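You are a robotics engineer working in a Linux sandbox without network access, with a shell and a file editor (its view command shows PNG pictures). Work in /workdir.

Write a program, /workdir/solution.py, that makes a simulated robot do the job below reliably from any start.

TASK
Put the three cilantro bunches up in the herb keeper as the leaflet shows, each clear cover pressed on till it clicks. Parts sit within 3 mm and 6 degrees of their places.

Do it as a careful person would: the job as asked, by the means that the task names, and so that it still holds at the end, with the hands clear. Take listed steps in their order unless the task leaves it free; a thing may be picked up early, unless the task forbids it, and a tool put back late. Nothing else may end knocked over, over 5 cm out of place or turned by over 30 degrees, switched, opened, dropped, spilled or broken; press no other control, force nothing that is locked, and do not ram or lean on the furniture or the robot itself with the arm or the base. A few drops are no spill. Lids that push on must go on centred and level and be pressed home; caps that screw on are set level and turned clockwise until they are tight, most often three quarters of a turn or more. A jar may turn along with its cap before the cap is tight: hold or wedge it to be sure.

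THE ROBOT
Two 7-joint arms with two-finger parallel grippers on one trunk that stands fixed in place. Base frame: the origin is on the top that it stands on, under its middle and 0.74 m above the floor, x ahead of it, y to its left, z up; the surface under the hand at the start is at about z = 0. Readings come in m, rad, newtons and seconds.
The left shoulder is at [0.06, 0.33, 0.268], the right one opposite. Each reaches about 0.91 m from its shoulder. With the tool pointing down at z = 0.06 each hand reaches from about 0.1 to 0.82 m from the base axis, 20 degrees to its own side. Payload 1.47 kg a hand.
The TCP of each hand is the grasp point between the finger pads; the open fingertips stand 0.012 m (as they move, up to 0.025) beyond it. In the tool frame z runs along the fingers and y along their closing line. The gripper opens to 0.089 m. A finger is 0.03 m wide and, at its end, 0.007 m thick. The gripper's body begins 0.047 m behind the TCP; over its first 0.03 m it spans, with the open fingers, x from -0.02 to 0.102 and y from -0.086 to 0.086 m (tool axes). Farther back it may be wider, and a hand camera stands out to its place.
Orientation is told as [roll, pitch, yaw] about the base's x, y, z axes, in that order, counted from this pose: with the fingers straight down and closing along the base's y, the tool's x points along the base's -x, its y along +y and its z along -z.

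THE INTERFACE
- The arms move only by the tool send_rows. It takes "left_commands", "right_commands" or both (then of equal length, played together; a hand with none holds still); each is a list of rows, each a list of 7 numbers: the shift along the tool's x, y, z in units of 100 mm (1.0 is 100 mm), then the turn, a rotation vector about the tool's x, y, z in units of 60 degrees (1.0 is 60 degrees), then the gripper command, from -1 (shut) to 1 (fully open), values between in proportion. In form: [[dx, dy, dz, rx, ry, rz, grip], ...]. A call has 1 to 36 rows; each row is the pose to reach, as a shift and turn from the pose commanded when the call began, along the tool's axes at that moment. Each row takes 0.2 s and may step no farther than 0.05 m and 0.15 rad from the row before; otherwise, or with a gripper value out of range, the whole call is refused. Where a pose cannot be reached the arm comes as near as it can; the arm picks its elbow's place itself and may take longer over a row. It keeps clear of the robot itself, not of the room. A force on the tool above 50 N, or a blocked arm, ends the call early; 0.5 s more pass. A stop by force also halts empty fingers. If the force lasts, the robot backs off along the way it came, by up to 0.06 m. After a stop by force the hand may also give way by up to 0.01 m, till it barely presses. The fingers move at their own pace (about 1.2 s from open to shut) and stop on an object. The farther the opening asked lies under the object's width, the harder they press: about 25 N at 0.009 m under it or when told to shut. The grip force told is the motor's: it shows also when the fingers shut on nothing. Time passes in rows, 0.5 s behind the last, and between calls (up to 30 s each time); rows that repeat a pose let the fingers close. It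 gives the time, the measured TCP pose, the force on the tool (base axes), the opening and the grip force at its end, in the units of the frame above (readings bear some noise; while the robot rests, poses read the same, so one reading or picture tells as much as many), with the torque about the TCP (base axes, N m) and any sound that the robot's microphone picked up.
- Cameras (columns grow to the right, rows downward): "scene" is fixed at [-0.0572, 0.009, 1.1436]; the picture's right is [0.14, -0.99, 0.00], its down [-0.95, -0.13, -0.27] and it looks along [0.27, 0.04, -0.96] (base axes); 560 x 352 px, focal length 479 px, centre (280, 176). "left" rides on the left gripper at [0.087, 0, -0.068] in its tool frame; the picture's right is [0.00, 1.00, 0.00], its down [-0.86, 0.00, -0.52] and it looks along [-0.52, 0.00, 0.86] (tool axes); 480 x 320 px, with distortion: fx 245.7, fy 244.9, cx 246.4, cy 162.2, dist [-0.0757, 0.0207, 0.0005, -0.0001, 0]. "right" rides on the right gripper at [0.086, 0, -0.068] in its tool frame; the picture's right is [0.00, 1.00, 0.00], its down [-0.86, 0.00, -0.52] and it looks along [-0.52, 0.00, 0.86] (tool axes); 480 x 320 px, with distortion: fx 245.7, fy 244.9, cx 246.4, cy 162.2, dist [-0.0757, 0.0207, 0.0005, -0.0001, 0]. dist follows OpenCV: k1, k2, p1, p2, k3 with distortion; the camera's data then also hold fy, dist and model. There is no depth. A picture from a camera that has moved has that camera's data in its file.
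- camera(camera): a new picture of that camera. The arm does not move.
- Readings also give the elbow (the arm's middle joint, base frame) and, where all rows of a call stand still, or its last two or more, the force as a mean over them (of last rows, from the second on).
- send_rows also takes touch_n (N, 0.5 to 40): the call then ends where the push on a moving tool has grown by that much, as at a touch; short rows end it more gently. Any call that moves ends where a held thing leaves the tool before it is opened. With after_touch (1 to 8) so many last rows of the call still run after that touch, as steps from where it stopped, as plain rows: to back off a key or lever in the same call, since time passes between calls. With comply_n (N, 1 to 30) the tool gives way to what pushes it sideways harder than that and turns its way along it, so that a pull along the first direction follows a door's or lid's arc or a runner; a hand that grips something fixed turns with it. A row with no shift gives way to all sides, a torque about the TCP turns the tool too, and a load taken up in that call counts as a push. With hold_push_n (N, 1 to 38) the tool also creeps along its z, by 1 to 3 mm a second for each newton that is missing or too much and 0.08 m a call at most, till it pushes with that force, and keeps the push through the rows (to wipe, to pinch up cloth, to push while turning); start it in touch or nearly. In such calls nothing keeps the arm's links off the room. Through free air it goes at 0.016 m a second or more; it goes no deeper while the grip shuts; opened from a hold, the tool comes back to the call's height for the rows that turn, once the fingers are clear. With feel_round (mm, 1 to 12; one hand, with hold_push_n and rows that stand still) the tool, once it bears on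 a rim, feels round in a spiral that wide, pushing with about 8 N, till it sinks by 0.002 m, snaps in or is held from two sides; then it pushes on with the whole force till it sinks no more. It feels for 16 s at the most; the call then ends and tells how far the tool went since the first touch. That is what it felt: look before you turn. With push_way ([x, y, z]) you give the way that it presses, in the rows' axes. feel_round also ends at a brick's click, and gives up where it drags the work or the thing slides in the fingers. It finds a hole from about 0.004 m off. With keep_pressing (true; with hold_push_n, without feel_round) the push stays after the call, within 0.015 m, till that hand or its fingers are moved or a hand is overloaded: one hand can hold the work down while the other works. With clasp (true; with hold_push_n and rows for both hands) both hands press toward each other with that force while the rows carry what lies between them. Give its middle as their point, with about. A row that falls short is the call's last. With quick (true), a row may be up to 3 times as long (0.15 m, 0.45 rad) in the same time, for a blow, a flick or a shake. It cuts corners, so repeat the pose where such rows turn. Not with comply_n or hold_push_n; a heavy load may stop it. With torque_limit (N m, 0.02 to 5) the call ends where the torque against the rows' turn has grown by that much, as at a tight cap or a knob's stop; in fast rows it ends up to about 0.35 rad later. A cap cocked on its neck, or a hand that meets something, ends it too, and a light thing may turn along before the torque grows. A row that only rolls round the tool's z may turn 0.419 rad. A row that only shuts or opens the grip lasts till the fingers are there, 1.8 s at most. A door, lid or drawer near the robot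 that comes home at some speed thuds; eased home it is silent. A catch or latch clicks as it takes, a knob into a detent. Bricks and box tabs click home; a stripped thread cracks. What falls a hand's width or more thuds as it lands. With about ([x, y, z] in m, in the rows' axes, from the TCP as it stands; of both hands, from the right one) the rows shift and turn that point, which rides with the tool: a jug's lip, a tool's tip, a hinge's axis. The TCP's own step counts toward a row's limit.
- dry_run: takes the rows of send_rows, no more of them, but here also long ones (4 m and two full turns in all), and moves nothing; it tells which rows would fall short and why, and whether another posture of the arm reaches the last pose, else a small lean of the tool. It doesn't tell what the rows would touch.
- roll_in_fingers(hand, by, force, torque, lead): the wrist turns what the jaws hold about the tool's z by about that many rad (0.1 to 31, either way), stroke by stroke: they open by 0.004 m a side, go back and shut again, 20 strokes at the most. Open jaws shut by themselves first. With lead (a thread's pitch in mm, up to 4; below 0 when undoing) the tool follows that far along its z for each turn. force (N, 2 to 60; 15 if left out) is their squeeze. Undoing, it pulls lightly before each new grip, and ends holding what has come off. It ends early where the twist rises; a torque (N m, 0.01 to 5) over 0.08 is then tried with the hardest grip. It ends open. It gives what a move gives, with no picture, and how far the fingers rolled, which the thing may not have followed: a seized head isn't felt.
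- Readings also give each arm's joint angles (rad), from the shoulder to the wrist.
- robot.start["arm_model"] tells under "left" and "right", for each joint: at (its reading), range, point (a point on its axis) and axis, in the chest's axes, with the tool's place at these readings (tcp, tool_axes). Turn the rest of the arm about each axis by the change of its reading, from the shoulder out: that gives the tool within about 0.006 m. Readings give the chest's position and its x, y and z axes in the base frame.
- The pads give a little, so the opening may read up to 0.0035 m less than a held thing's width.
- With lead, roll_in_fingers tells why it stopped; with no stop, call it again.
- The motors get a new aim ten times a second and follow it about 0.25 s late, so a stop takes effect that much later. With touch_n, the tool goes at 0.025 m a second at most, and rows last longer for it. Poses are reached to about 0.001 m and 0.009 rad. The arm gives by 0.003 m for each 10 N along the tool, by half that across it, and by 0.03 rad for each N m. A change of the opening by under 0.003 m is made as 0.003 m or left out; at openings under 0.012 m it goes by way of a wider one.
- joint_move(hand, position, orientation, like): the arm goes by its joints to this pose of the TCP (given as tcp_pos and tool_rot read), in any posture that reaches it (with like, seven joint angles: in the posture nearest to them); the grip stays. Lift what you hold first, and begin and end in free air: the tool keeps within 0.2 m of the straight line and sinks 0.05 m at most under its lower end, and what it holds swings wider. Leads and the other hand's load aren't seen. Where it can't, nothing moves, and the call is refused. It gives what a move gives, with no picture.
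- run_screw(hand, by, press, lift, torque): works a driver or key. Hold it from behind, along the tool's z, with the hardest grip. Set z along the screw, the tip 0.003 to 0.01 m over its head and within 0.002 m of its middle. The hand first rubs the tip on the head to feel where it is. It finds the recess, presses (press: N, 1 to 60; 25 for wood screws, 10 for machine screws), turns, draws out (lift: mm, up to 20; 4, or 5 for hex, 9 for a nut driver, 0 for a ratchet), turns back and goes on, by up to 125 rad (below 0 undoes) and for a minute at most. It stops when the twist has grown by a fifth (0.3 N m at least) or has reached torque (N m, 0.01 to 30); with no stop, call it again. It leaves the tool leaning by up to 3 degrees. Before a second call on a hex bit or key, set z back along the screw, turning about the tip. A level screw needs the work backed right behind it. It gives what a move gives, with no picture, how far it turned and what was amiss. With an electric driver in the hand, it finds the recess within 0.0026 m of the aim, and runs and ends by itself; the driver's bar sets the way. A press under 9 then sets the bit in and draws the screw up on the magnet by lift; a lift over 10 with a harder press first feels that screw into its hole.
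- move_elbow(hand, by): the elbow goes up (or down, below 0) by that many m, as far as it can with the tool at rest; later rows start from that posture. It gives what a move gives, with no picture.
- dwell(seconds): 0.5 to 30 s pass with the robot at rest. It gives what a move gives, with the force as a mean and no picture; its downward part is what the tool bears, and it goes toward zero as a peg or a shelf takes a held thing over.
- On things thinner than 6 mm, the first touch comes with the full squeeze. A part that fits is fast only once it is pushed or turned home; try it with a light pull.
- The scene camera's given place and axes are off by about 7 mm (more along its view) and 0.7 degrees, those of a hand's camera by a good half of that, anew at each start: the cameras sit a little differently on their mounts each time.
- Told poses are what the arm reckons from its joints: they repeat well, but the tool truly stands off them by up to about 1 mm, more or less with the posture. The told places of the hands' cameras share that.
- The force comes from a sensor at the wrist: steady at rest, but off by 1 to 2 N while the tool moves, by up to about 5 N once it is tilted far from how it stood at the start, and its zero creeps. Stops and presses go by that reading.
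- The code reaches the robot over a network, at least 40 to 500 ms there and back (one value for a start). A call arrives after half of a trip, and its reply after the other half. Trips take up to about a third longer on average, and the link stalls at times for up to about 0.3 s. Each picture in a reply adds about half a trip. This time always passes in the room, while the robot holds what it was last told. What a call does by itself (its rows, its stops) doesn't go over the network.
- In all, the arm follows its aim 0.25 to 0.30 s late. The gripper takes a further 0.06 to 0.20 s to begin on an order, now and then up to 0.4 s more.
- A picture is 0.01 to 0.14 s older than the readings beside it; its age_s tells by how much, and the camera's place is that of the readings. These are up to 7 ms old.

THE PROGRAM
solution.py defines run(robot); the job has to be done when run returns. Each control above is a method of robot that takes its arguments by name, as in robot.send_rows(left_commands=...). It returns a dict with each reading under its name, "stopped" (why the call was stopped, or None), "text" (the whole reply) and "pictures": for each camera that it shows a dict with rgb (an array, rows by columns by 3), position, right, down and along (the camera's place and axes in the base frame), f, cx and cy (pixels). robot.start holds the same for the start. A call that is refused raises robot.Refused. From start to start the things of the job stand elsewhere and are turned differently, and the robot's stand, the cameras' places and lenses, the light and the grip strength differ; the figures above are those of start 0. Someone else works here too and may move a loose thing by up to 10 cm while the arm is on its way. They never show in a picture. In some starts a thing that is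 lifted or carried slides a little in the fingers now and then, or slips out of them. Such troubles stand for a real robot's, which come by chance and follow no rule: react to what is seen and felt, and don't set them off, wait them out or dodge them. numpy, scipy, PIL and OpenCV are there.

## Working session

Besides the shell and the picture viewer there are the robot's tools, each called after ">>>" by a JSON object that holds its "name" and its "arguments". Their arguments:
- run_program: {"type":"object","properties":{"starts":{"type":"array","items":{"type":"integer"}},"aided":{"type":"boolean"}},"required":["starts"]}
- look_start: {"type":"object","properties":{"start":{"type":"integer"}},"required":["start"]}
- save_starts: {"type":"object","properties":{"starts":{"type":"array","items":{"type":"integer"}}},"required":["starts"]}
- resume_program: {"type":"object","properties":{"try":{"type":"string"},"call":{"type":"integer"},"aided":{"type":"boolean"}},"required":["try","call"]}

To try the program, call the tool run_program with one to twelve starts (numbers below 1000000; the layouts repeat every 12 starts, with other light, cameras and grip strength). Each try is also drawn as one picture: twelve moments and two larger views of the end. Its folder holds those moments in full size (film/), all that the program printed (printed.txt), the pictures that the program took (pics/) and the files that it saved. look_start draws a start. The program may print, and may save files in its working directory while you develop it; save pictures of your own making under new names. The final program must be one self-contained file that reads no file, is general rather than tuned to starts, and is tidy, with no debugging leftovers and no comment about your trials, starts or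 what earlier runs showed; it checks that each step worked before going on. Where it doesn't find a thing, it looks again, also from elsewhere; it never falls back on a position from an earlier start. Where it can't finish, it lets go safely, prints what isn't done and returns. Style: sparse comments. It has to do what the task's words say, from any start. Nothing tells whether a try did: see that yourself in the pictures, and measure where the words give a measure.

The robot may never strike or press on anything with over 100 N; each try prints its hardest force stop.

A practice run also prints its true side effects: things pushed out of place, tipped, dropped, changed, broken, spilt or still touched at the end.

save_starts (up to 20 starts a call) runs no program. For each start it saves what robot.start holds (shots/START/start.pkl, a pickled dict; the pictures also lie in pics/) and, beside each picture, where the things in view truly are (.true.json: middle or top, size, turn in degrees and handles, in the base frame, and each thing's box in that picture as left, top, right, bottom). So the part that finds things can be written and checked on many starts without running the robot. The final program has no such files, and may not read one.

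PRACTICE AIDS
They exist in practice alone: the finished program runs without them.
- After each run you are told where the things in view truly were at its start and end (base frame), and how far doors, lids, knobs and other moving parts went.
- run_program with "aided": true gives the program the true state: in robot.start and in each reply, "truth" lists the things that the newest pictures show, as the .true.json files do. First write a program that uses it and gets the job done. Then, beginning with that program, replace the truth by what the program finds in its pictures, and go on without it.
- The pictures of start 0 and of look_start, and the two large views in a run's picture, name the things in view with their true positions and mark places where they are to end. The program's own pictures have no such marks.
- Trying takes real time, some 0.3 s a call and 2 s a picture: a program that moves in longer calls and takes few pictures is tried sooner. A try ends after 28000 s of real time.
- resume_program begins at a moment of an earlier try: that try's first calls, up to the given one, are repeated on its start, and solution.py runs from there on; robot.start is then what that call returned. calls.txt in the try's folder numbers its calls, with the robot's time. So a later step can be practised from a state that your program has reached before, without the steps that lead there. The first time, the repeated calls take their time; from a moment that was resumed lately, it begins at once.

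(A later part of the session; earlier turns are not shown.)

```bash
cd /workdir; ls runs; wc -l src/*.py; cat runs/008_start1/log.txt | cut -c1-260 | head -150
```

```text
002_start1
003_start0
004_start3
005_start0
006_start3
007_start0
007_start1
007_start2
007_start5
007_start7
007_start8
008_start1
008_start5
   72 src/a_head.py
  270 src/b_kin.py
   82 src/c_arm.py
  204 src/d_view.py
  154 src/e_keeper.py
  239 src/f_shapes.py
  220 src/g_plan.py
   65 src/h_scene.py
  248 src/i_job.py
 1554 total
keeper [0.338, -0.072, 0.0] 0.9406
room [0.6083, 0.1457, 0.1334] 0.438 [0.44, -0.599]
travel left 1 miss 0.016 t 3.5
travel right 1 miss 0.0466 t 4.9
  pic 0 call 3
travel right 1 miss 0.0288 t 7.1
  pic 1 call 5
travel right 1 miss 0.0478 t 10.6
  pic 2 call 7
travel right 1 miss 0.0321 t 13.0
  pic 3 call 9
keeper [0.35, -0.076, 0.0] 0.8999
calibrate [0.3503, -0.0739, -0.0006, 0.0026, -0.0006, -0.0006, -0.0008, -0.0039, 0.0, 0.0062] 0.8751
travel right 1 miss 0.0098 t 17.4
  pic 4 call 11
no way right 0
travel right 3 miss 0.0196 t 22.8
  pic 5 call 15
travel right 1 miss 0.0162 t 26.9
  pic 6 call 17
travel right 1 miss 0.0181 t 29.1
  pic 7 call 19
travel right 1 miss 0.0031 t 32.1
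  pic 8 call 21
travel right 1 miss 0.0265 t 34.4
  pic 9 call 23
travel right 1 miss 0.0364 t 36.9
travel left 1 miss 0.0686 t 39.3
  pic 10 call 26
travel left 1 miss 0.0272 t 43.6
  pic 11 call 29
travel left 1 miss 0.0739 t 47.2
  pic 12 call 31
travel left 1 miss 0.0675 t 50.0
  pic 13 call 33
keeper [0.3503, -0.0779, -0.0006] 0.8672
calibrate [0.3497, -0.0742, -0.0021, 0.0049, -0.0015, -0.004, -0.0031, 0.0012, -0.0018, 0.0051] 0.965
no way left 0
travel left 1 miss 0.0113 t 55.4
  pic 14 call 35
travel left 1 miss 0.006 t 57.7
  pic 15 call 37
travel left 1 miss 0.0103 t 59.8
  pic 16 call 39
travel left 1 miss 0.0124 t 61.9
  pic 17 call 41
travel left 1 miss 0.0108 t 65.3
  pic 18 call 43
travel left 1 miss 0.012 t 67.5
  pic 19 call 45
room [0.608, 0.1492, 0.1373] 0.4732 [0.446, -0.59]
board [0.3536, -0.3723, 0.0012] 0.5246
board [0.3146, 0.2139, -0.0441] 0.4593
identify cup [0.2594, 0.2156, 0.0402] [0.0041, 0.0003, 1.0] 5 0.876 met 0.7525 0.9579 1.0
identify cup [0.2172, 0.3186, 0.0402] [0.0035, -0.0072, 1.0] 5 0.6832 met 0.7613 0.8013 1.0
identify cup [0.2362, 0.1237, 0.04] [0.0025, -0.001, 1.0] 5 0.7656 met 0.7165 0.8577 1.0
identify stem holder [0.3254, 0.0985, 0.0285] [-0.0039, -0.0026, 1.0] 5 0.5084 met 0.8312 0.5978 1.0
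identify stem holder [0.3955, 0.1741, 0.0282] [0.0027, 0.0058, 1.0] 5 0.627 met 0.8219 0.7577 1.0
identify stem holder [0.4144, 0.2765, 0.0282] [-0.0036, -0.0025, 1.0] 5 0.6829 met 0.8291 0.7984 1.0
identify bunch [0.2897, -0.2981, 0.031] [0.9998, 0.0035, -0.0202] 5 0.5869 met 0.6689 0.6136 1.0
identify bunch [0.2901, -0.3727, 0.0303] [1.0, -0.0013, -0.0085] 5 0.5815 met 0.6792 0.5579 1.0
identify bunch [0.2907, -0.4477, 0.0302] [0.9999, -0.0003, 0.0113] 5 0.646 met 0.7894 0.6499 1.0
identify cover [0.4227, -0.2365, 0.0385] [-0.2959, -0.9552, 0.004] 5 0.4705 met 0.6368 0.6086 0.5428
identify cover [0.4494, -0.2163, 0.0288] [0.0167, 0.9998, 0.0082] 5 0.3762 met 0.6439 0.4648 0.5245
identify cover [0.4426, -0.5547, 0.0366] [0.1172, 0.9928, 0.0263] 4 0.3421 met 0.7126 0.4672 0.7145
loose [('cup', [0.259, 0.216, 0.04], 0), ('cup', [0.217, 0.319, 0.04], 0), ('cup', [0.236, 0.124, 0.04], 0), ('stem holder', [0.325, 0.098, 0.029], 0), ('stem holder', [0.396, 0.174, 0.028], 0), ('stem holder', [0.414, 0.276, 0.028], 0), ('bunch', [0.29, -0.29
take cup [0.2362, 0.1237, 0.04] [0.0025, -0.001, 1.0] grip [0.0, 0.0, 0.0211] [0.0, 0.0, -1.0] costs 0.0 0.1713 R [-0.0025, 0.001, -1.0] [0.866, 0.5, -0.0017]
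travel left 1 miss 0.0172 t 92.6
  pic 20 call 48
confirm cup [0.2366, 0.1234, 0.04] [0.007, 0.0041, 1.0] 1 met 0.8143 0.9826
   TRUE before cup [0.236, 0.124, 0.039] tilt 0 est-true [0.3, -0.5, 0.9] 0.6 base [[0.35, -0.074, 0.016]]
at part None [0.0002, -0.0003, -0.0003] [-0.1, -0.2, -0.1]
shut 0.0549 26.9 [-0.5, -0.5, 0.1]
lifted None 0.0549 [-0.1, -0.3, -0.7]
  pic 21 call 53
confirm cup [0.2366, 0.1232, 0.1638] [0.0071, -0.001, 1.0] 1 met 0.7237 0.7715
hold [0.5256, 0.2193, -0.3299] 0.2395
   TRUE held cup [0.236, 0.124, 0.163] tilt 0 est-true [0.6, -0.8, 0.8] 0.4 base [[0.35, -0.074, 0.016]]
travel left 1 miss 0.0065 t 105.9
put 1 0.2707 [-0.0034, 0.0024, -1.0] [0.866, 0.5, -0.0017]
  pic 22 call 55
confirm cup [0.3499, -0.0738, 0.1063] [0.0007, -0.0007, 1.0] 1 met 0.6667 0.382
hold [-0.1454, -0.1081, 0.0365] 0.0179
   TRUE held cup [0.35, -0.073, 0.105] tilt 0 est-true [-0.1, -0.8, 1.3] 0.1 base [[0.35, -0.074, 0.016]]
  pic 23 call 57
confirm cup [0.3492, -0.0748, 0.073] [-0.0024, -0.0, 1.0] 1 met 0.7232 0.2411
hold [0.1699, 0.0836, -0.0938] 0.1588
   TRUE held cup [0.349, -0.074, 0.072] tilt 0 est-true [0.2, -0.8, 1.0] 0.1 base [[0.35, -0.074, 0.016]]
base from here [0.3, -0.2, 1.1] 0.7993
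over [-0.0, -0.2, 28.2] [0.0128, -0.1249, 0.171] [-0.2, -0.2, -0.4]
  STOP call 59 send_rows stopped in row 7 (left hand): the force on the tool changed by as much as was asked; the commanded pose now lies on the row's line, as far along as the tool got
down stopped in row 7 (left hand): the force on the tool changed by as much as was asked; the commanded pose now lies on the row's line, as far along as the tool got [0.4, 0.0, 3.2] [-0.5, 0.0, 0.6] left joints allow a turn about the tool's z of: [5.236, -1.57
  pic 24 call 60
   TRUE down cup [0.35, -0.074, 0.043] tilt 0 est-true [0.1, -0.1, 1.2] 0.1 base [[0.35, -0.074, 0.016]]
let go left joints allow a turn about the tool's z of: [5.236, -1.571]
  pic 25 call 63
confirm cup [0.3501, -0.0745, 0.0442] [0.0009, -0.0002, 1.0] 1 met 0.683 0.1601
   TRUE put cup [0.35, -0.074, 0.043] tilt 0 est-true [0.1, -0.5, 1.2] 0.1 base [[0.35, -0.074, 0.016]]
take cup [0.2594, 0.2156, 0.0402] [0.0041, 0.0003, 1.0] grip [0.0, 0.0, 0.0211] [0.0, 0.0, -1.0] costs 0.0 0.5472 R [-0.0041, -0.0003, -1.0] [0.766, 0.6428, -0.0033]
travel left 1 miss 0.0182 t 120.3
  pic 26 call 67
confirm cup [0.2599, 0.2154, 0.0401] [0.0054, 0.0039, 1.0] 1 met 0.8129 0.9971
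   TRUE before cup [0.26, 0.216, 0.039] tilt 0 est-true [-0.5, -0.5, 1.2] 0.3 base [[0.35, -0.074, 0.016]]
at part None [0.0001, 0.0002, -0.0001] [-0.4, -0.4, -0.2]
shut 0.054 21.6 [-0.5, -0.2, 0.2]
lifted None 0.054 [-0.3, -0.5, -0.8]
  pic 27 call 72
confirm cup [0.2595, 0.2148, 0.164] [0.0064, 0.0016, 1.0] 1 met 0.7337 0.7651
hold [0.379, 0.144, 0.2753] 0.144
   TRUE held cup [0.26, 0.215, 0.163] tilt 0 est-true [-0.5, -0.2, 1.0] 0.4 base [[0.35, -0.074, 0.016]]
travel left 1 miss 0.0654 t 134.1
put 0 0.2653 [0.0011, 0.0023, -1.0] [0.766, 0.6428, 0.0023]
  pic 28 call 74
confirm cup [0.3495, 0.011, 0.1054] [-0.0016, 0.0002, 1.0] 1 met 0.6855 0.3669
hold [0.0559, 0.0201, -0.0795] 0.1334
   TRUE held cup [0.349, 0.011, 0.104] tilt 0 est-true [0.5, -0.0, 1.4] 0.1 base [[0.35, -0.074, 0.016]]
  pic 29 call 76
confirm cup [0.3494, 0.0104, 0.0723] [-0.0006, 0.0007, 1.0] 1 met 0.6939 0.2263
hold [-0.0219, -0.0086, -0.0109] 0.0715
   TRUE held cup [0.349, 0.011, 0.071] tilt 0 est-true [0.4, -0.6, 1.3] 0.1 base [[0.35, -0.074, 0.016]]
base from here [0.3334, -0.316, 0.4105] 0.7083
over [-0.2, -0.2, 28.2] [-0.0458, -0.0865, -0.0881] [-0.3, -0.5, -0.8]
  STOP call 78 send_rows stopped in row 7 (left hand): the force on the tool changed by as much as was asked; the commanded pose now lies on the row's line, as far along as the tool got
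down stopped in row 7 (left hand): the force on the tool changed by as much as was asked; the commanded pose now lies on the row's line, as far along as the tool got [-0.2, 0.7, 3.4] [-0.1, 0.0, 0.6] left joints allow a turn about the tool's z of: [5.411, -1.2
  pic 30 call 79
   TRUE down cup [0.349, 0.011, 0.043] tilt 0 est-true [0.7, 0.5, 1.4] 0.2 base [[0.35, -0.074, 0.016]]
let go left joints allow a turn about the tool's z of: [5.411, -1.222]
  pic 31 call 82
confirm cup [0.3493, 0.0109, 0.0439] [0.001, 0.007, 1.0] 1 met 0.6964 0.1462
   TRUE put cup [0.349, 0.011, 0.043] tilt 0 est-true [0.9, -0.2, -2.0] 0.0 base [[0.35, -0.074, 0.016]]
take cup [0.2172, 0.3186, 0.0402] [0.0035, -0.0072, 1.0] grip [0.0043, 0.0, 0.0205] [-0.2588, 0.0, -0.9659] costs 0.048 0.4565 R [-0.2466, -0.0816, -0.9657] [0.9068, 0.3322, -0.2596]
travel left 3 miss 0.0901 t 155.3
  pic 32 call 89
confirm cup [0.217, 0.3181, 0.04] [0.0104, 0.0039, 0.9999] 1 met 0.8713 0.907
   TRUE before cup [0.217, 0.319, 0.039] tilt 0 est-true [0.2, -0.6, 1.2] 0.3 base [[0.35, -0.074, 0.016]]
at part None [-0.0005, 0.0008, 0.0001] [-0.2, -0.3, -0.2]
shut 0.0549 27.1 [-0.2, -0.4, 0.0]
lifted None 0.0549 [-0.3, -0.4, -0.9]
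  pic 33 call 94
confirm cup [0.2167, 0.3186, 0.1638] [0.0029, -0.0001, 1.0] 1 met 0.6753 0.4374
hold [0.549, 0.0708, 0.3426] 0.2215
   TRUE held cup [0.217, 0.319, 0.163] tilt 0 est-true [-0.3, -0.4, 0.8] 0.2 base [[0.35, -0.074, 0.016]]
refused 1 it found no way there; nothing moved [1.7, 0.6, -1.5, 2.2, -1.8, -0.7, 2.2] [1.7, 0.6, -0.9, 1.9, -1.0, -0.2, 1.9]
travel left 3 miss 0.0332 t 176.9
put 2 0.8266 [-0.2469, -0.0891, -0.9649] [0.9067, 0.3302, -0.2625]
  pic 34 call 100
confirm cup [0.3495, -0.16, 0.1065] [0.0019, 0.0013, 1.0] 1 met 0.6589 0.3407
hold [0.2912, 0.0321, 0.0333] 0.0961
   TRUE held cup [0.35, -0.159, 0.106] tilt 0 est-true [-0.5, -1.0, 0.5] 0.1 base [[0.35, -0.074, 0.016]]
  pic 35 call 102
```

```bash
cd /workdir; cat src/i_job.py
```

```text
# ---------------------------------------------------------------- the job

class Job:
    def __init__(self, robot):
        self.robot = robot
        self.left, self.right = self.arms = [Arm(robot, side) for side in SIDES]
        self.scene = None
        self.round = 0

    def other(self, arm):
        return self.right if arm is self.left else self.left

    def obstacles(self, arm, without=None):
        return self.scene.solids(without) + [self.other(arm).body()]

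    # ------------------------------------------------------------ moving through the air

    def travel(self, arm, postures):
        """Takes the arm to the first of these postures that there is a free way to, above the loose parts."""
        obstacles, balls = self.obstacles(arm), arm.balls(fine=True)
        for q in postures[:4]:
            floor = min(CLUTTER_TOP, lowest(arm.p, arm.R, balls), lowest(*tool_pose(arm.side, q), balls)) - 0.024
            way = Space(arm.side, obstacles + [Box((0, 0, 0), np.eye(3), (2, 2, floor))], balls).route(arm.q, q)
            if way is not None:
                for step in way:
                    arm.joint_line(step)
                log("travel", arm.side, len(way), "miss", np.abs(arm.q - q).max(), "t", arm.reply["time_s"])
                return True
        log("no way", arm.side, len(postures))
        return False

    def travel_to_any(self, arm, poses, margin=0.025):
        postures = np.vstack([all_postures(arm.side, p, R, 30) for p, R in poses])
        clutter = Box((0, 0, 0), np.eye(3), (2, 2, CLUTTER_TOP - 0.03))
        gap = Space(arm.side, self.obstacles(arm) + [clutter], arm.balls()).gap(postures)
        cost = norm(postures - arm.q) + 3 * tightness(gap, 0.06)
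        order = np.argsort(cost)
        return self.travel(arm, postures[order[gap[order] > margin]][::5])

    def park(self, arm):
        place = np.array([0.27, 0.34 * arm.outward, 0.42])
        if norm(arm.p - place) > 0.03:
            self.travel_to_any(arm, [(place, R @ DOWN) for R in rot_z(np.radians(np.arange(0, 360, 30)))], 0.035)

    def point_camera(self, arm, eye, target, downs=range(0, 360, 30)):
        """Aims the camera so that the target shows clear of the fingers; downs are headings for the picture's foot."""
        for lift in (0.0, 0.05, 0.1):
            poses = [arm.lens.tool_pose(eye + lift * Z, target, down) for down in heading(np.radians(downs))]
            if self.travel_to_any(arm, poses):
                return True
        return False

    # ------------------------------------------------------------ looking

    def first_look(self):
        pictures = self.robot.start["pictures"]
        overview = View(pictures["scene"], Lens(pictures["scene"]))
        pose, match = find_keeper(overview, (0.35, 0.0), (0.16, 0.24), np.radians(np.arange(-90, 90, 6)))
        log("keeper", pose, match)
        views = [overview] + [View(pictures[arm.side], arm.lens).hide_fingers(arm.opening) for arm in self.arms]
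        self.scene = Scene(Keeper(pose), views, overview.eye)

    def calibrate(self, arm):
        """Fits the arm's camera to the empty base, seen from all round; returns those views."""
        keeper, pictures = self.scene.keeper, []
        for x, y, z, down in ((-0.09, 0, 0.22, 0), (0, 0.09, 0.23, -90), (0, -0.09, 0.23, 90), (0.04, 0, 0.32, 0)):
            eye = keeper.centre + [x, y * arm.outward, z]
            if self.point_camera(arm, eye, keeper.centre + BASE_TOP * Z, down * arm.outward + np.arange(-30, 31, 15)):
                pictures.append(arm.picture())
        if len(pictures) < 2:
            raise Trouble("the keeper base can't be looked at")
        pose, match = find_keeper(View(pictures[0], arm.lens), keeper.pose, (0.12, 0.12),
                                  keeper.pose[2] + np.radians(np.arange(-20, 21, 2)))
        log("keeper", pose, match)
        keeper.pose = pose
        calibrate(keeper, arm.lens, pictures)
        return [View(picture, arm.lens).hide_fingers(arm.opening) for picture in pictures]

    def look_around(self, arm, spot, height=0.32):
        """Views of a spot on the table from three sides, other ones each time."""
        self.round += 1
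        views = []
        for way in heading(np.radians(np.array([0, 120, 240]) + 50 * self.round)):
            eye = spot * [1, 1, 0] + 0.11 * way + height * Z
            eye[1] = np.clip(eye[1], self.scene.edges[1] + 0.1, self.scene.edges[0] - 0.06)
            if self.point_camera(arm, eye, spot):
                views.append(arm.view())
        return views

    def survey(self, arm):
        y = self.scene.edges[arm is self.right] - 0.2 * arm.outward
        x = self.scene.keeper.pose[0]
        return [view for dx in (-0.1, 0.1) for view in self.look_around(arm, np.array([x + dx, y, 0.02]))]

    def get_to_know(self):
        self.first_look()
        self.park(self.left)
        views = self.calibrate(self.right) + self.survey(self.right)
        self.park(self.right)
        views += self.calibrate(self.left) + self.survey(self.left)
        self.scene.measure_room(views, 0.004)
        self.scene.measure_boards(views)
        self.scene.update(views)
        report(self)

    # ------------------------------------------------------------ taking a part

    def arm_for(self, part):
        usual = self.left if part.kind in (CUP, HOLDER) else self.right
        return usual if (part.centre[1] - self.scene.keeper.pose[1]) * usual.outward > -0.15 else self.other(usual)

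    def slot_put(self, arm, grip, slot, without=None):
        kind = grip.held.kind
        goal = self.scene.goal(kind, slot)
        goal.centre[2] += grip.drop(self.scene.top(slot))
        lead = self.scene.top(slot) + 0.045 - goal.at(kind.low)[2]
        return Put(arm, self.obstacles(arm, without), goal, grip, lead)

    def choose(self, kind):
        """The loose part and slot that are easiest to bring together, with the plan for it."""
        for slot in self.scene.open_slots(kind):
            best = None
            for part in [part for part in self.scene.loose if part.kind is kind]:
                arm = self.arm_for(part)
                self.park(self.other(arm))
                plan = plan_transfer(arm, part, self.obstacles(arm, part), lambda g: self.slot_put(arm, g, slot, part),
                                     best[3][0] - 0.3 if best else 6.0)
                best = (arm, part, slot, plan) if plan else best
            if best:
                return best
        return None

    def take(self, arm, part, grip, pick):
        log("take", part.kind.name, part.centre, part.axis, "grip", grip.held.centre, grip.held.axis, "costs",
            grip.cost, pick.cost, "R", pick.R[:, 2], pick.R[:, 0])
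        if arm.opening < pick.opening:
            arm.set_opening(pick.opening)
        if not self.travel(arm, pick.postures):
            raise Trouble(f"there is no way to the {part.kind.name}")
        arm.set_opening(pick.opening)
        view = arm.view()
        seen = confirm(part, [view], spread=(.003, .003, .003, .05, .05))
        if not seen or not seen.matches(part, 0.006, 0.15):
            raise Moved(part)
        seen = fit_part(part, [view] + part.views[:4], (3,))
        report_part("before", seen, self)
        p, R = grip.nearest_pose(seen, pick.R)
        stopped = arm.move(p - 0.04 * R[:, 2], R) or arm.move(p, R, step=0.005, touch_n=5)
        log("at part", stopped, arm.p - p, arm.force)
        if norm(arm.p - p) > 0.004:
            arm.move(pick.start, pick.R)
            raise Moved(part)
        arm.set_opening(grip.width - 0.009)
        log("shut", arm.opening, arm.reply[arm.side + "_grasp_force"], arm.force)
        if abs(arm.opening - grip.width) > 0.005:
            arm.set_opening(pick.opening)
            arm.move(pick.start, pick.R)
            raise Moved(part)
        self.scene.loose.remove(part)
        arm.grip = grip
        stopped = arm.move(p + pick.end - pick.p, R, step=0.02)
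        log("lifted", stopped, arm.opening, arm.force)

    def check_hold(self, arm):
        """Measures how the part sits in the fingers."""
        view, grip = arm.view(), arm.grip
        guess = grip.part(view.p, view.R)
        seen = confirm(guess, [view], reaches=(12, 9, 6, 4, 3), axes=frame_about(guess.axis, view.R[:, 1]),
                       spread=(.0005, .006, .006, .15, .01))
        if seen:
            held = Part(seen.kind, (seen.centre - view.p) @ view.R, seen.axis @ view.R)
            log("hold", (held.centre - grip.held.centre) * 1000, np.degrees(angle_between(held.axis, grip.held.axis)))
            arm.grip = Grip(held, grip.width)
            report_part("held", seen, self)
        return view

    # ------------------------------------------------------------ putting it up

    def put_up(self, arm, slot):
        kind, scene = arm.grip.held.kind, self.scene
        self.check_hold(arm)
        moves = self.slot_put(arm, arm.grip, slot)
        put = moves.best()
        if not put or not self.travel(arm, put.postures):
            raise Trouble(f"there is no way to the keeper with the {kind.name}")
        log("put", slot, put.cost, put.R[:, 2], put.R[:, 0])
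        goal = moves.part
        above = scene.top(slot) + 0.012 - goal.at(kind.low)[2]
        self.check_hold(arm)
        p, R = arm.grip.nearest_pose(goal, put.R)
        arm.move(p + above * Z, R, step=0.015)
        view = self.check_hold(arm)
        x, met = fit_edges(KeeperFit([view], slots=[k for k in range(3) if not scene.slots[k]]), scene.keeper.pose,
                           np.array([.002, .002, .01]), [("rgb", 3), ("rgb", 2), ("rgb", 1.5)])
        log("base from here", (x - scene.keeper.pose) * 1000, met)
        p, R = arm.grip.nearest_pose(goal, put.R)
        arm.move(p + (above - 0.004) * Z, R)
        log("over", (arm.p - p) * 1000, np.degrees(rotvec(arm.R @ R.T)), arm.force)
        stopped = arm.move(p - 0.004 * Z, R, step=0.005, touch_n=4)
        log("down", stopped, (arm.p - p) * 1000, arm.force, arm.reply["text"])
        arm.view()
        report_part("down", arm.grip.part(arm.p, arm.R), self)
        if kind is COVER or (arm.p - p)[2] > 0.006:
            options = dict(feel_round=4) if (arm.p - p)[2] > 0.012 or kind is not COVER else {}
            arm.send([np.zeros(6)] * (3 if options else 12), hold_push_n=25 if kind is COVER else 8,
                     push_way=(-Z @ arm.R).tolist(), **options)
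            arm.aim = (arm.p, arm.R)
            log("pushed", (arm.p - p) * 1000, arm.force, arm.reply["text"])
        arm.grip = None
        arm.set_opening(put.opening)
        log("let go", arm.reply["text"])
        arm.move(put.end + p - put.p, R, step=0.02)
        scene.slots[slot].append(kind)
        seen = confirm(scene.goal(kind, slot), [arm.view()], spread=(.003, .003, .003, .05, .05))
        report_part("put", seen or scene.goal(kind, slot), self)

    def work(self):
        self.get_to_know()
        for kind in KINDS:
            for _ in range(6):
                if not self.scene.open_slots(kind):
                    break
                choice = self.choose(kind)
                if not choice:
                    raise Trouble(f"no {kind.name} can be reached")
                arm, part, slot, (_, grip, pick, _) = choice
                try:
                    self.take(arm, part, grip, pick)
                except Moved:
                    log("moved")
                    self.scene.loose.remove(part)
                    self.scene.update(self.look_around(arm, part.centre, 0.28))
                    report(self)
                    continue
                self.put_up(arm, slot)
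        for arm in self.arms:
            self.park(arm)


class Moved(Trouble):
    """A part is not where it was."""


def run(robot):
    try:
        Job(robot).work()
    except Trouble as trouble:
        print("Not done:", trouble)
```

```bash
cd /workdir; grep -n "take bunch" runs/008_start1/log.txt | head -1; sed -n '/take stem holder/,$p' runs/008_start1/log.txt | grep -v "^  pic\|^travel\|^confirm\|^let go" | sed 's/left joints allow.*//; s/right joints allow.*//; s/the force on the tool changed by as much as was asked; the commanded pose now lies on the row.s line, as far along as the tool got/TOUCH/; s/base \[\[.*//' | cut -c1-330 | sed -n '1,22p;60,200p'
```

```text
261:take bunch [0.2897, -0.2981, 0.031] [0.9998, 0.0035, -0.0202] grip [-0.0139, 0.0, 0.0032] [-0.8192, 0.0, -0.5736] costs 0.5403 1.0638 R [-0.59, -0.0021, -0.8074] [-0.8074, -0.0029, 0.59]
take stem holder [0.3254, 0.0985, 0.0285] [-0.0039, -0.0026, 1.0] grip [0.0034, 0.0, 0.0186] [-0.2588, 0.0, -0.9659] costs 0.048 0.2338 R [-0.1257, -0.2216, -0.967] [0.484, 0.8372, -0.2547]
   TRUE before stem holder [0.325, 0.099, 0.028] tilt 0 est-true [0.3, -0.6, 0.6] 0.1 
at part None [0.0003, 0.0002, 0.0004] [-0.2, -0.5, -0.1]
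shut 0.0464 27.4 [-0.4, -0.5, 0.0]
lifted None 0.0464 [-0.3, -0.4, -0.7]
hold [-0.3998, 0.0419, 0.5869] 1.612
   TRUE held stem holder [0.325, 0.098, 0.153] tilt 0 est-true [-0.1, -0.7, 0.2] 1.7 
put 1 0.6766 [-0.1423, -0.2479, -0.9583] [0.4793, 0.8298, -0.2859]
hold [0.0284, -0.0149, 0.0585] 0.1425
   TRUE held stem holder [0.35, -0.073, 0.132] tilt 1 est-true [-0.6, -2.0, 0.9] 0.3 
hold [1.7, 0.0, -0.9] 1.3981
   TRUE held stem holder [0.35, -0.073, 0.099] tilt 1 est-true [-0.1, 0.2, 0.7] 1.1 
base from here [0.6, -0.4, 2.6] 0.6002
over [0.3, 0.5, 17.7] [-0.2309, -0.1517, -0.0472] [-0.3, -0.2, -0.4]
  STOP call 123 send_rows stopped in row 5 (left hand): TOUCH
down stopped in row 5 (left hand): TOUCH [0.1328, 0.2328, -0.1914] [-0.4, -0.2, 0.1] 
   TRUE down stem holder [0.349, -0.075, 0.077] tilt 0 est-true [0.8, 1.1, 1.0] 0.1 
   TRUE put stem holder [0.349, -0.074, 0.064] tilt 0 est-true [0.6, -0.3, 1.0] 0.4 
take stem holder [0.3955, 0.1741, 0.0282] [0.0027, 0.0058, 1.0] grip [0.0034, 0.0, 0.0186] [-0.2588, 0.0, -0.9659] costs 0.048 0.1188 R [-0.132, -0.2297, -0.9643] [0.4823, 0.835, -0.2649]
   TRUE before stem holder [0.396, 0.175, 0.028] tilt 0 est-true [-0.4, -1.0, 0.1] 0.4 
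at part None [0.0002, -0.0002, 0.0002] [-0.2, -0.4, -0.5]
shut 0.0456 27.2 [-0.3, -0.3, -0.2]
refused 0 it found no way there; nothing moved [-1.7, 0.5, 2.0, 2.5, -0.2, 1.5, -2.6] [-1.3, -0.3, 2.4, 2.1, -0.6, 1.5, -0.7]
put 1 1.6978 [0.4096, -0.7094, -0.5736] [-0.2868, 0.4967, -0.8192]
hold [-2.5, 0.7, 1.2] 5.3224
   TRUE held bunch [0.351, -0.076, 0.198] tilt 0 est-true [0.7, 1.6, -0.5] 5.3 
hold [-0.4296, 0.1208, 0.2529] 1.8161
   TRUE held bunch [0.35, -0.075, 0.164] tilt 6 est-true [0.7, 0.1, -0.5] 1.9 
base from here [-0.3, 1.3, 2.3] 0.4588
over [0.4, 0.2, 33.8] [0.1847, -0.0243, -0.0631] [-0.3, -0.3, 0.3]
  STOP call 182 send_rows stopped in row 8 (right hand): TOUCH
down stopped in row 8 (right hand): TOUCH [0.9, -0.3, -3.0] [0.3, -0.7, 1.5] 
   TRUE down bunch [0.35, -0.075, 0.123] tilt 4 est-true [0.5, 0.5, 0.6] 0.1 
   TRUE put bunch [0.352, -0.078, 0.09] tilt 7 est-true [-2.3, 3.8, -2.0] 0.0 
take bunch [0.2901, -0.3727, 0.0303] [1.0, -0.0013, -0.0085] grip [-0.0097, 0.0, 0.0103] [-0.9659, 0.0, -0.2588] costs 0.2083 0.8464 R [-0.267, 0.0004, -0.9637] [-0.9637, 0.0013, 0.267]
   TRUE before bunch [0.3, -0.373, 0.03] tilt 90 est-true [0.1, 0.3, -0.0] 90.6 
at part None [0.0, -0.0004, -0.0003] [-0.2, -0.2, 0.6]
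shut 0.0088 20.4 [-0.2, -0.2, 0.6]
lifted None 0.0088 [-0.3, 0.0, 0.0]
put 0 2.5177 [-0.8365, 0.483, -0.2588] [0.2241, -0.1294, -0.9659]
base from here [0.0, 0.0, 0.0] 0.0
over [-0.3, 0.0, 41.8] [-0.2427, 0.1431, 0.0779] [-0.3, -0.3, -0.1]
down None [0.0, -0.2, -4.2] [0.1, -0.4, 0.8] 
   TRUE down bunch [0.35, 0.011, 0.114] tilt 0 est-true [-0.1, -0.4, 0.5] 0.1 
   TRUE put bunch [0.345, 0.012, 0.09] tilt 7 est-true [4.9, -1.2, -2.0] 0.0 
take bunch [0.2907, -0.4477, 0.0302] [0.9999, -0.0003, 0.0113] grip [-0.0139, 0.0, 0.0072] [-0.8192, 0.0, -0.5736] costs 0.9883 0.7261 R [-0.5642, 0.0002, -0.8256] [-0.8256, 0.0003, 0.5642]
moved
identify bunch [0.2906, -0.4476, 0.0286] [1.0, 0.0001, 0.0022] 3 0.6528 met 0.7799 0.6667 1.0
loose [('cover', [0.423, -0.237, 0.039], 90), ('cover', [0.449, -0.216, 0.029], 90), ('cover', [0.444, -0.555, 0.036], 90), ('bunch', [0.291, -0.448, 0.029], 90)] cpu 100.9346
take bunch [0.2906, -0.4476, 0.0286] [1.0, 0.0001, 0.0022] grip [-0.0139, 0.0, 0.0072] [-0.8192, 0.0, -0.5736] costs 0.9883 0.627 R [-0.5718, -0.0, -0.8204] [-0.8204, -0.0001, 0.5718]
   TRUE before bunch [0.3, -0.448, 0.03] tilt 90 est-true [0.5, 0.4, -0.7] 88.7 
at part None [-0.0003, 0.0001, 0.0003] [-0.7, -0.3, 0.7]
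shut 0.01 17.5 [-0.5, -0.4, 0.7]
lifted None 0.0088 [-0.3, -0.4, 0.1]
put 2 1.6985 [0.1422, 0.8067, -0.5736] [-0.0996, -0.5649, -0.8192]
hold [-4.2, 0.6, 2.1] 7.4601
   TRUE held bunch [0.349, -0.159, 0.164] tilt 1 est-true [0.7, 2.0, 1.3] 7.5 
base from here [1.2, 1.3, -0.6] 0.5103
over [0.4, 0.3, 36.1] [-0.1661, 0.0751, -0.0151] [0.5, 0.1, 0.4]
  STOP call 232 send_rows stopped in row 3 (right hand): TOUCH
down stopped in row 3 (right hand): TOUCH [0.2, -0.0, 30.2] [-0.6, 0.2, 2.2] 
   TRUE down bunch [0.35, -0.163, 0.153] tilt 9 est-true [-0.2, 3.8, 1.5] 0.2 
  STOP call 234 send_rows stopped in row 3 (right hand): it sank and bears again, or is held from two sides; the commanded pose is now the measured one
pushed [-0.2, 3.0, 20.5] [0.1, 0.5, 0.7] 
   TRUE put bunch [0.351, -0.078, 0.09] tilt 7 est-true [-1.5, -81.2, -2.0] 0.0 
take cover [0.4436, -0.5548, 0.0355] [0.1321, 0.9912, 0.0087] grip [0.0422, 0.0, 0.0829] [-0.5, 0.0, -0.866] costs 0.6919 0.6451 R [-0.1138, -0.8541, -0.5075] [-0.067, -0.5031, 0.8616]
   TRUE before cover [0.448, -0.503, 0.037] tilt 89 est-true [2.1, 0.4, -0.6] 89.3 
at part None [-0.0005, -0.0, -0.0004] [0.1, -0.3, 0.6]
shut 0.0549 22.6 [0.0, 0.0, 0.7]
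lifted None 0.0549 [-0.3, -0.3, -0.1]
hold [2.4, 0.1, 0.4] 2.1926
   TRUE held cover [0.45, -0.504, 0.165] tilt 90 est-true [0.7, 0.2, 2.7] 87.1 
put 1 0.5183 [0.2331, 0.4041, -0.8845] [-0.4423, -0.766, -0.4665]
hold [0.1505, -0.0472, -0.9998] 0.7365
   TRUE held cover [0.351, -0.072, 0.262] tilt 3 est-true [-1.7, -3.5, -0.1] 0.7 
hold [-0.1334, -0.1217, 0.4053] 0.2238
   TRUE held cover [0.352, -0.07, 0.228] tilt 3 est-true [-2.0, -4.3, -0.3] 0.4 
base from here [-0.1, 0.4, -2.3] 0.6317
over [-0.1, 0.2, 108.2] [0.3725, -0.0392, -0.012] [-0.2, 0.3, 0.0]
  STOP call 254 send_rows stopped in row 5 (right hand): TOUCH
down stopped in row 5 (right hand): TOUCH [0.6, -0.0, 97.7] [0.1, 0.2, 0.1] 
   TRUE down cover [0.353, -0.071, 0.214] tilt 3 est-true [-2.8, -3.2, -0.3] 0.1 
  STOP call 256 send_rows stopped in row 3 (right hand): it sank and bears again, or is held from two sides; the commanded pose is now the measured one
pushed [5.0, 1.7, 61.7] [-0.6, 0.3, 2.9] 
   TRUE put cover [0.352, -0.074, 0.12] tilt 2 est-true [-0.5, -0.8, -1.2] 1.8 
take cover [0.4494, -0.2163, 0.0288] [0.0167, 0.9998, 0.0082] grip [0.0561, 0.0, 0.049] [-0.8192, 0.0, -0.5736] costs 0.845 0.5733 R [-0.1517, -0.5645, -0.8114] [0.0858, -0.8253, 0.5581]
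   TRUE before cover [0.45, -0.164, 0.028] tilt 90 est-true [0.1, 0.5, 1.4] 89.4 
at part None [-0.0002, -0.0002, 0.0003] [-0.1, -0.3, 0.5]
shut 0.0553 27.7 [0.1, -0.5, 0.7]
lifted None 0.0553 [0.0, -0.4, -0.3]
hold [-0.5, -0.1, 1.6] 0.7177
   TRUE held cover [0.45, -0.165, 0.163] tilt 90 est-true [1.0, 0.4, 1.3] 88.7 
put 0 0.978 [0.7626, -0.2791, -0.5836] [-0.5491, 0.1977, -0.812]
hold [-0.0474, 0.0962, 0.2278] 0.6742
   TRUE held cover [0.351, 0.01, 0.262] tilt 1 est-true [-1.6, 0.8, -1.3] 0.5 
hold [0.0053, 0.1231, -0.1555] 0.0637
   TRUE held cover [0.352, 0.011, 0.228] tilt 2 est-true [-2.0, 0.2, -0.7] 0.1 
base from here [0.0, 0.0, 0.0] 0.0
over [-0.1, 0.6, 107.4] [0.042, -0.22, -0.0902] [-0.2, 0.0, -0.1]
  STOP call 276 send_rows stopped in row 4 (right hand): TOUCH
down stopped in row 4 (right hand): TOUCH [0.1, 1.2, 97.8] [-0.3, -0.1, 0.9] 
   TRUE down cover [0.352, 0.012, 0.214] tilt 2 est-true [-2.0, 0.1, -0.1] 0.2 
  STOP call 278 send_rows stopped in row 3 (right hand): it sank and bears again, or is held from two sides; the commanded pose is now the measured one
pushed [-3.0, 0.9, 23.5] [-0.4, 0.0, 2.0] 
   TRUE put cover [0.35, 0.011, 0.119] tilt 0 est-true [1.9, -0.1, -1.7] 0.8 
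take cover [0.4227, -0.2365, 0.0385] [-0.2959, -0.9552, 0.004] grip [0.0621, 0.0, 0.0337] [-0.9063, 0.0, -0.4226] costs 0.9009 0.4509 R [0.124, 0.4002, -0.908] [0.2687, 0.8673, 0.419]
   TRUE before cover [0.406, -0.287, 0.037] tilt 90 est-true [1.0, 0.3, 1.9] 89.5 
at part None [0.0, -0.0001, -0.0002] [-0.1, -0.2, 0.7]
shut 0.0549 22.6 [0.3, -0.4, 0.8]
lifted None 0.0549 [-0.5, 0.0, 0.6]
hold [-1.0, -0.1, 4.7] 0.7589
   TRUE held cover [0.407, -0.287, 0.162] tilt 90 est-true [0.5, 1.2, -1.9] 89.0 
put 2 0.8379 [-0.846, 0.3092, -0.4343] [0.409, -0.1463, -0.9007]
hold [0.3607, -0.2665, -0.7836] 0.1165
   TRUE held cover [0.352, -0.161, 0.261] tilt 1 est-true [-0.1, 1.1, -1.2] 0.3 
hold [-0.4, 0.2, 1.5] 0.1073
   TRUE held cover [0.351, -0.16, 0.229] tilt 1 est-true [-2.0, 1.3, -1.8] 0.3 
base from here [0.0, 0.0, 0.0] 0.0
over [0.2, 0.8, 108.4] [-0.0331, 0.2856, 0.1989] [-0.3, -0.7, 0.1]
  STOP call 298 send_rows stopped in row 20 (right hand): TOUCH
down stopped in row 20 (right hand): TOUCH [-0.7, 0.6, 21.4] [-0.3, -0.5, 1.6] 
   TRUE down cover [0.352, -0.161, 0.138] tilt 1 est-true [-3.3, 2.4, -0.6] 0.3 
pushed [1.8, -0.1, 21.0] [-2.2, 0.7, 7.7] 
   TRUE put cover [0.35, -0.159, 0.119] tilt 0 est-true [-3.6, 1.9, -1.7] 0.1 
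end cpu 128.3302 t 573.3
```

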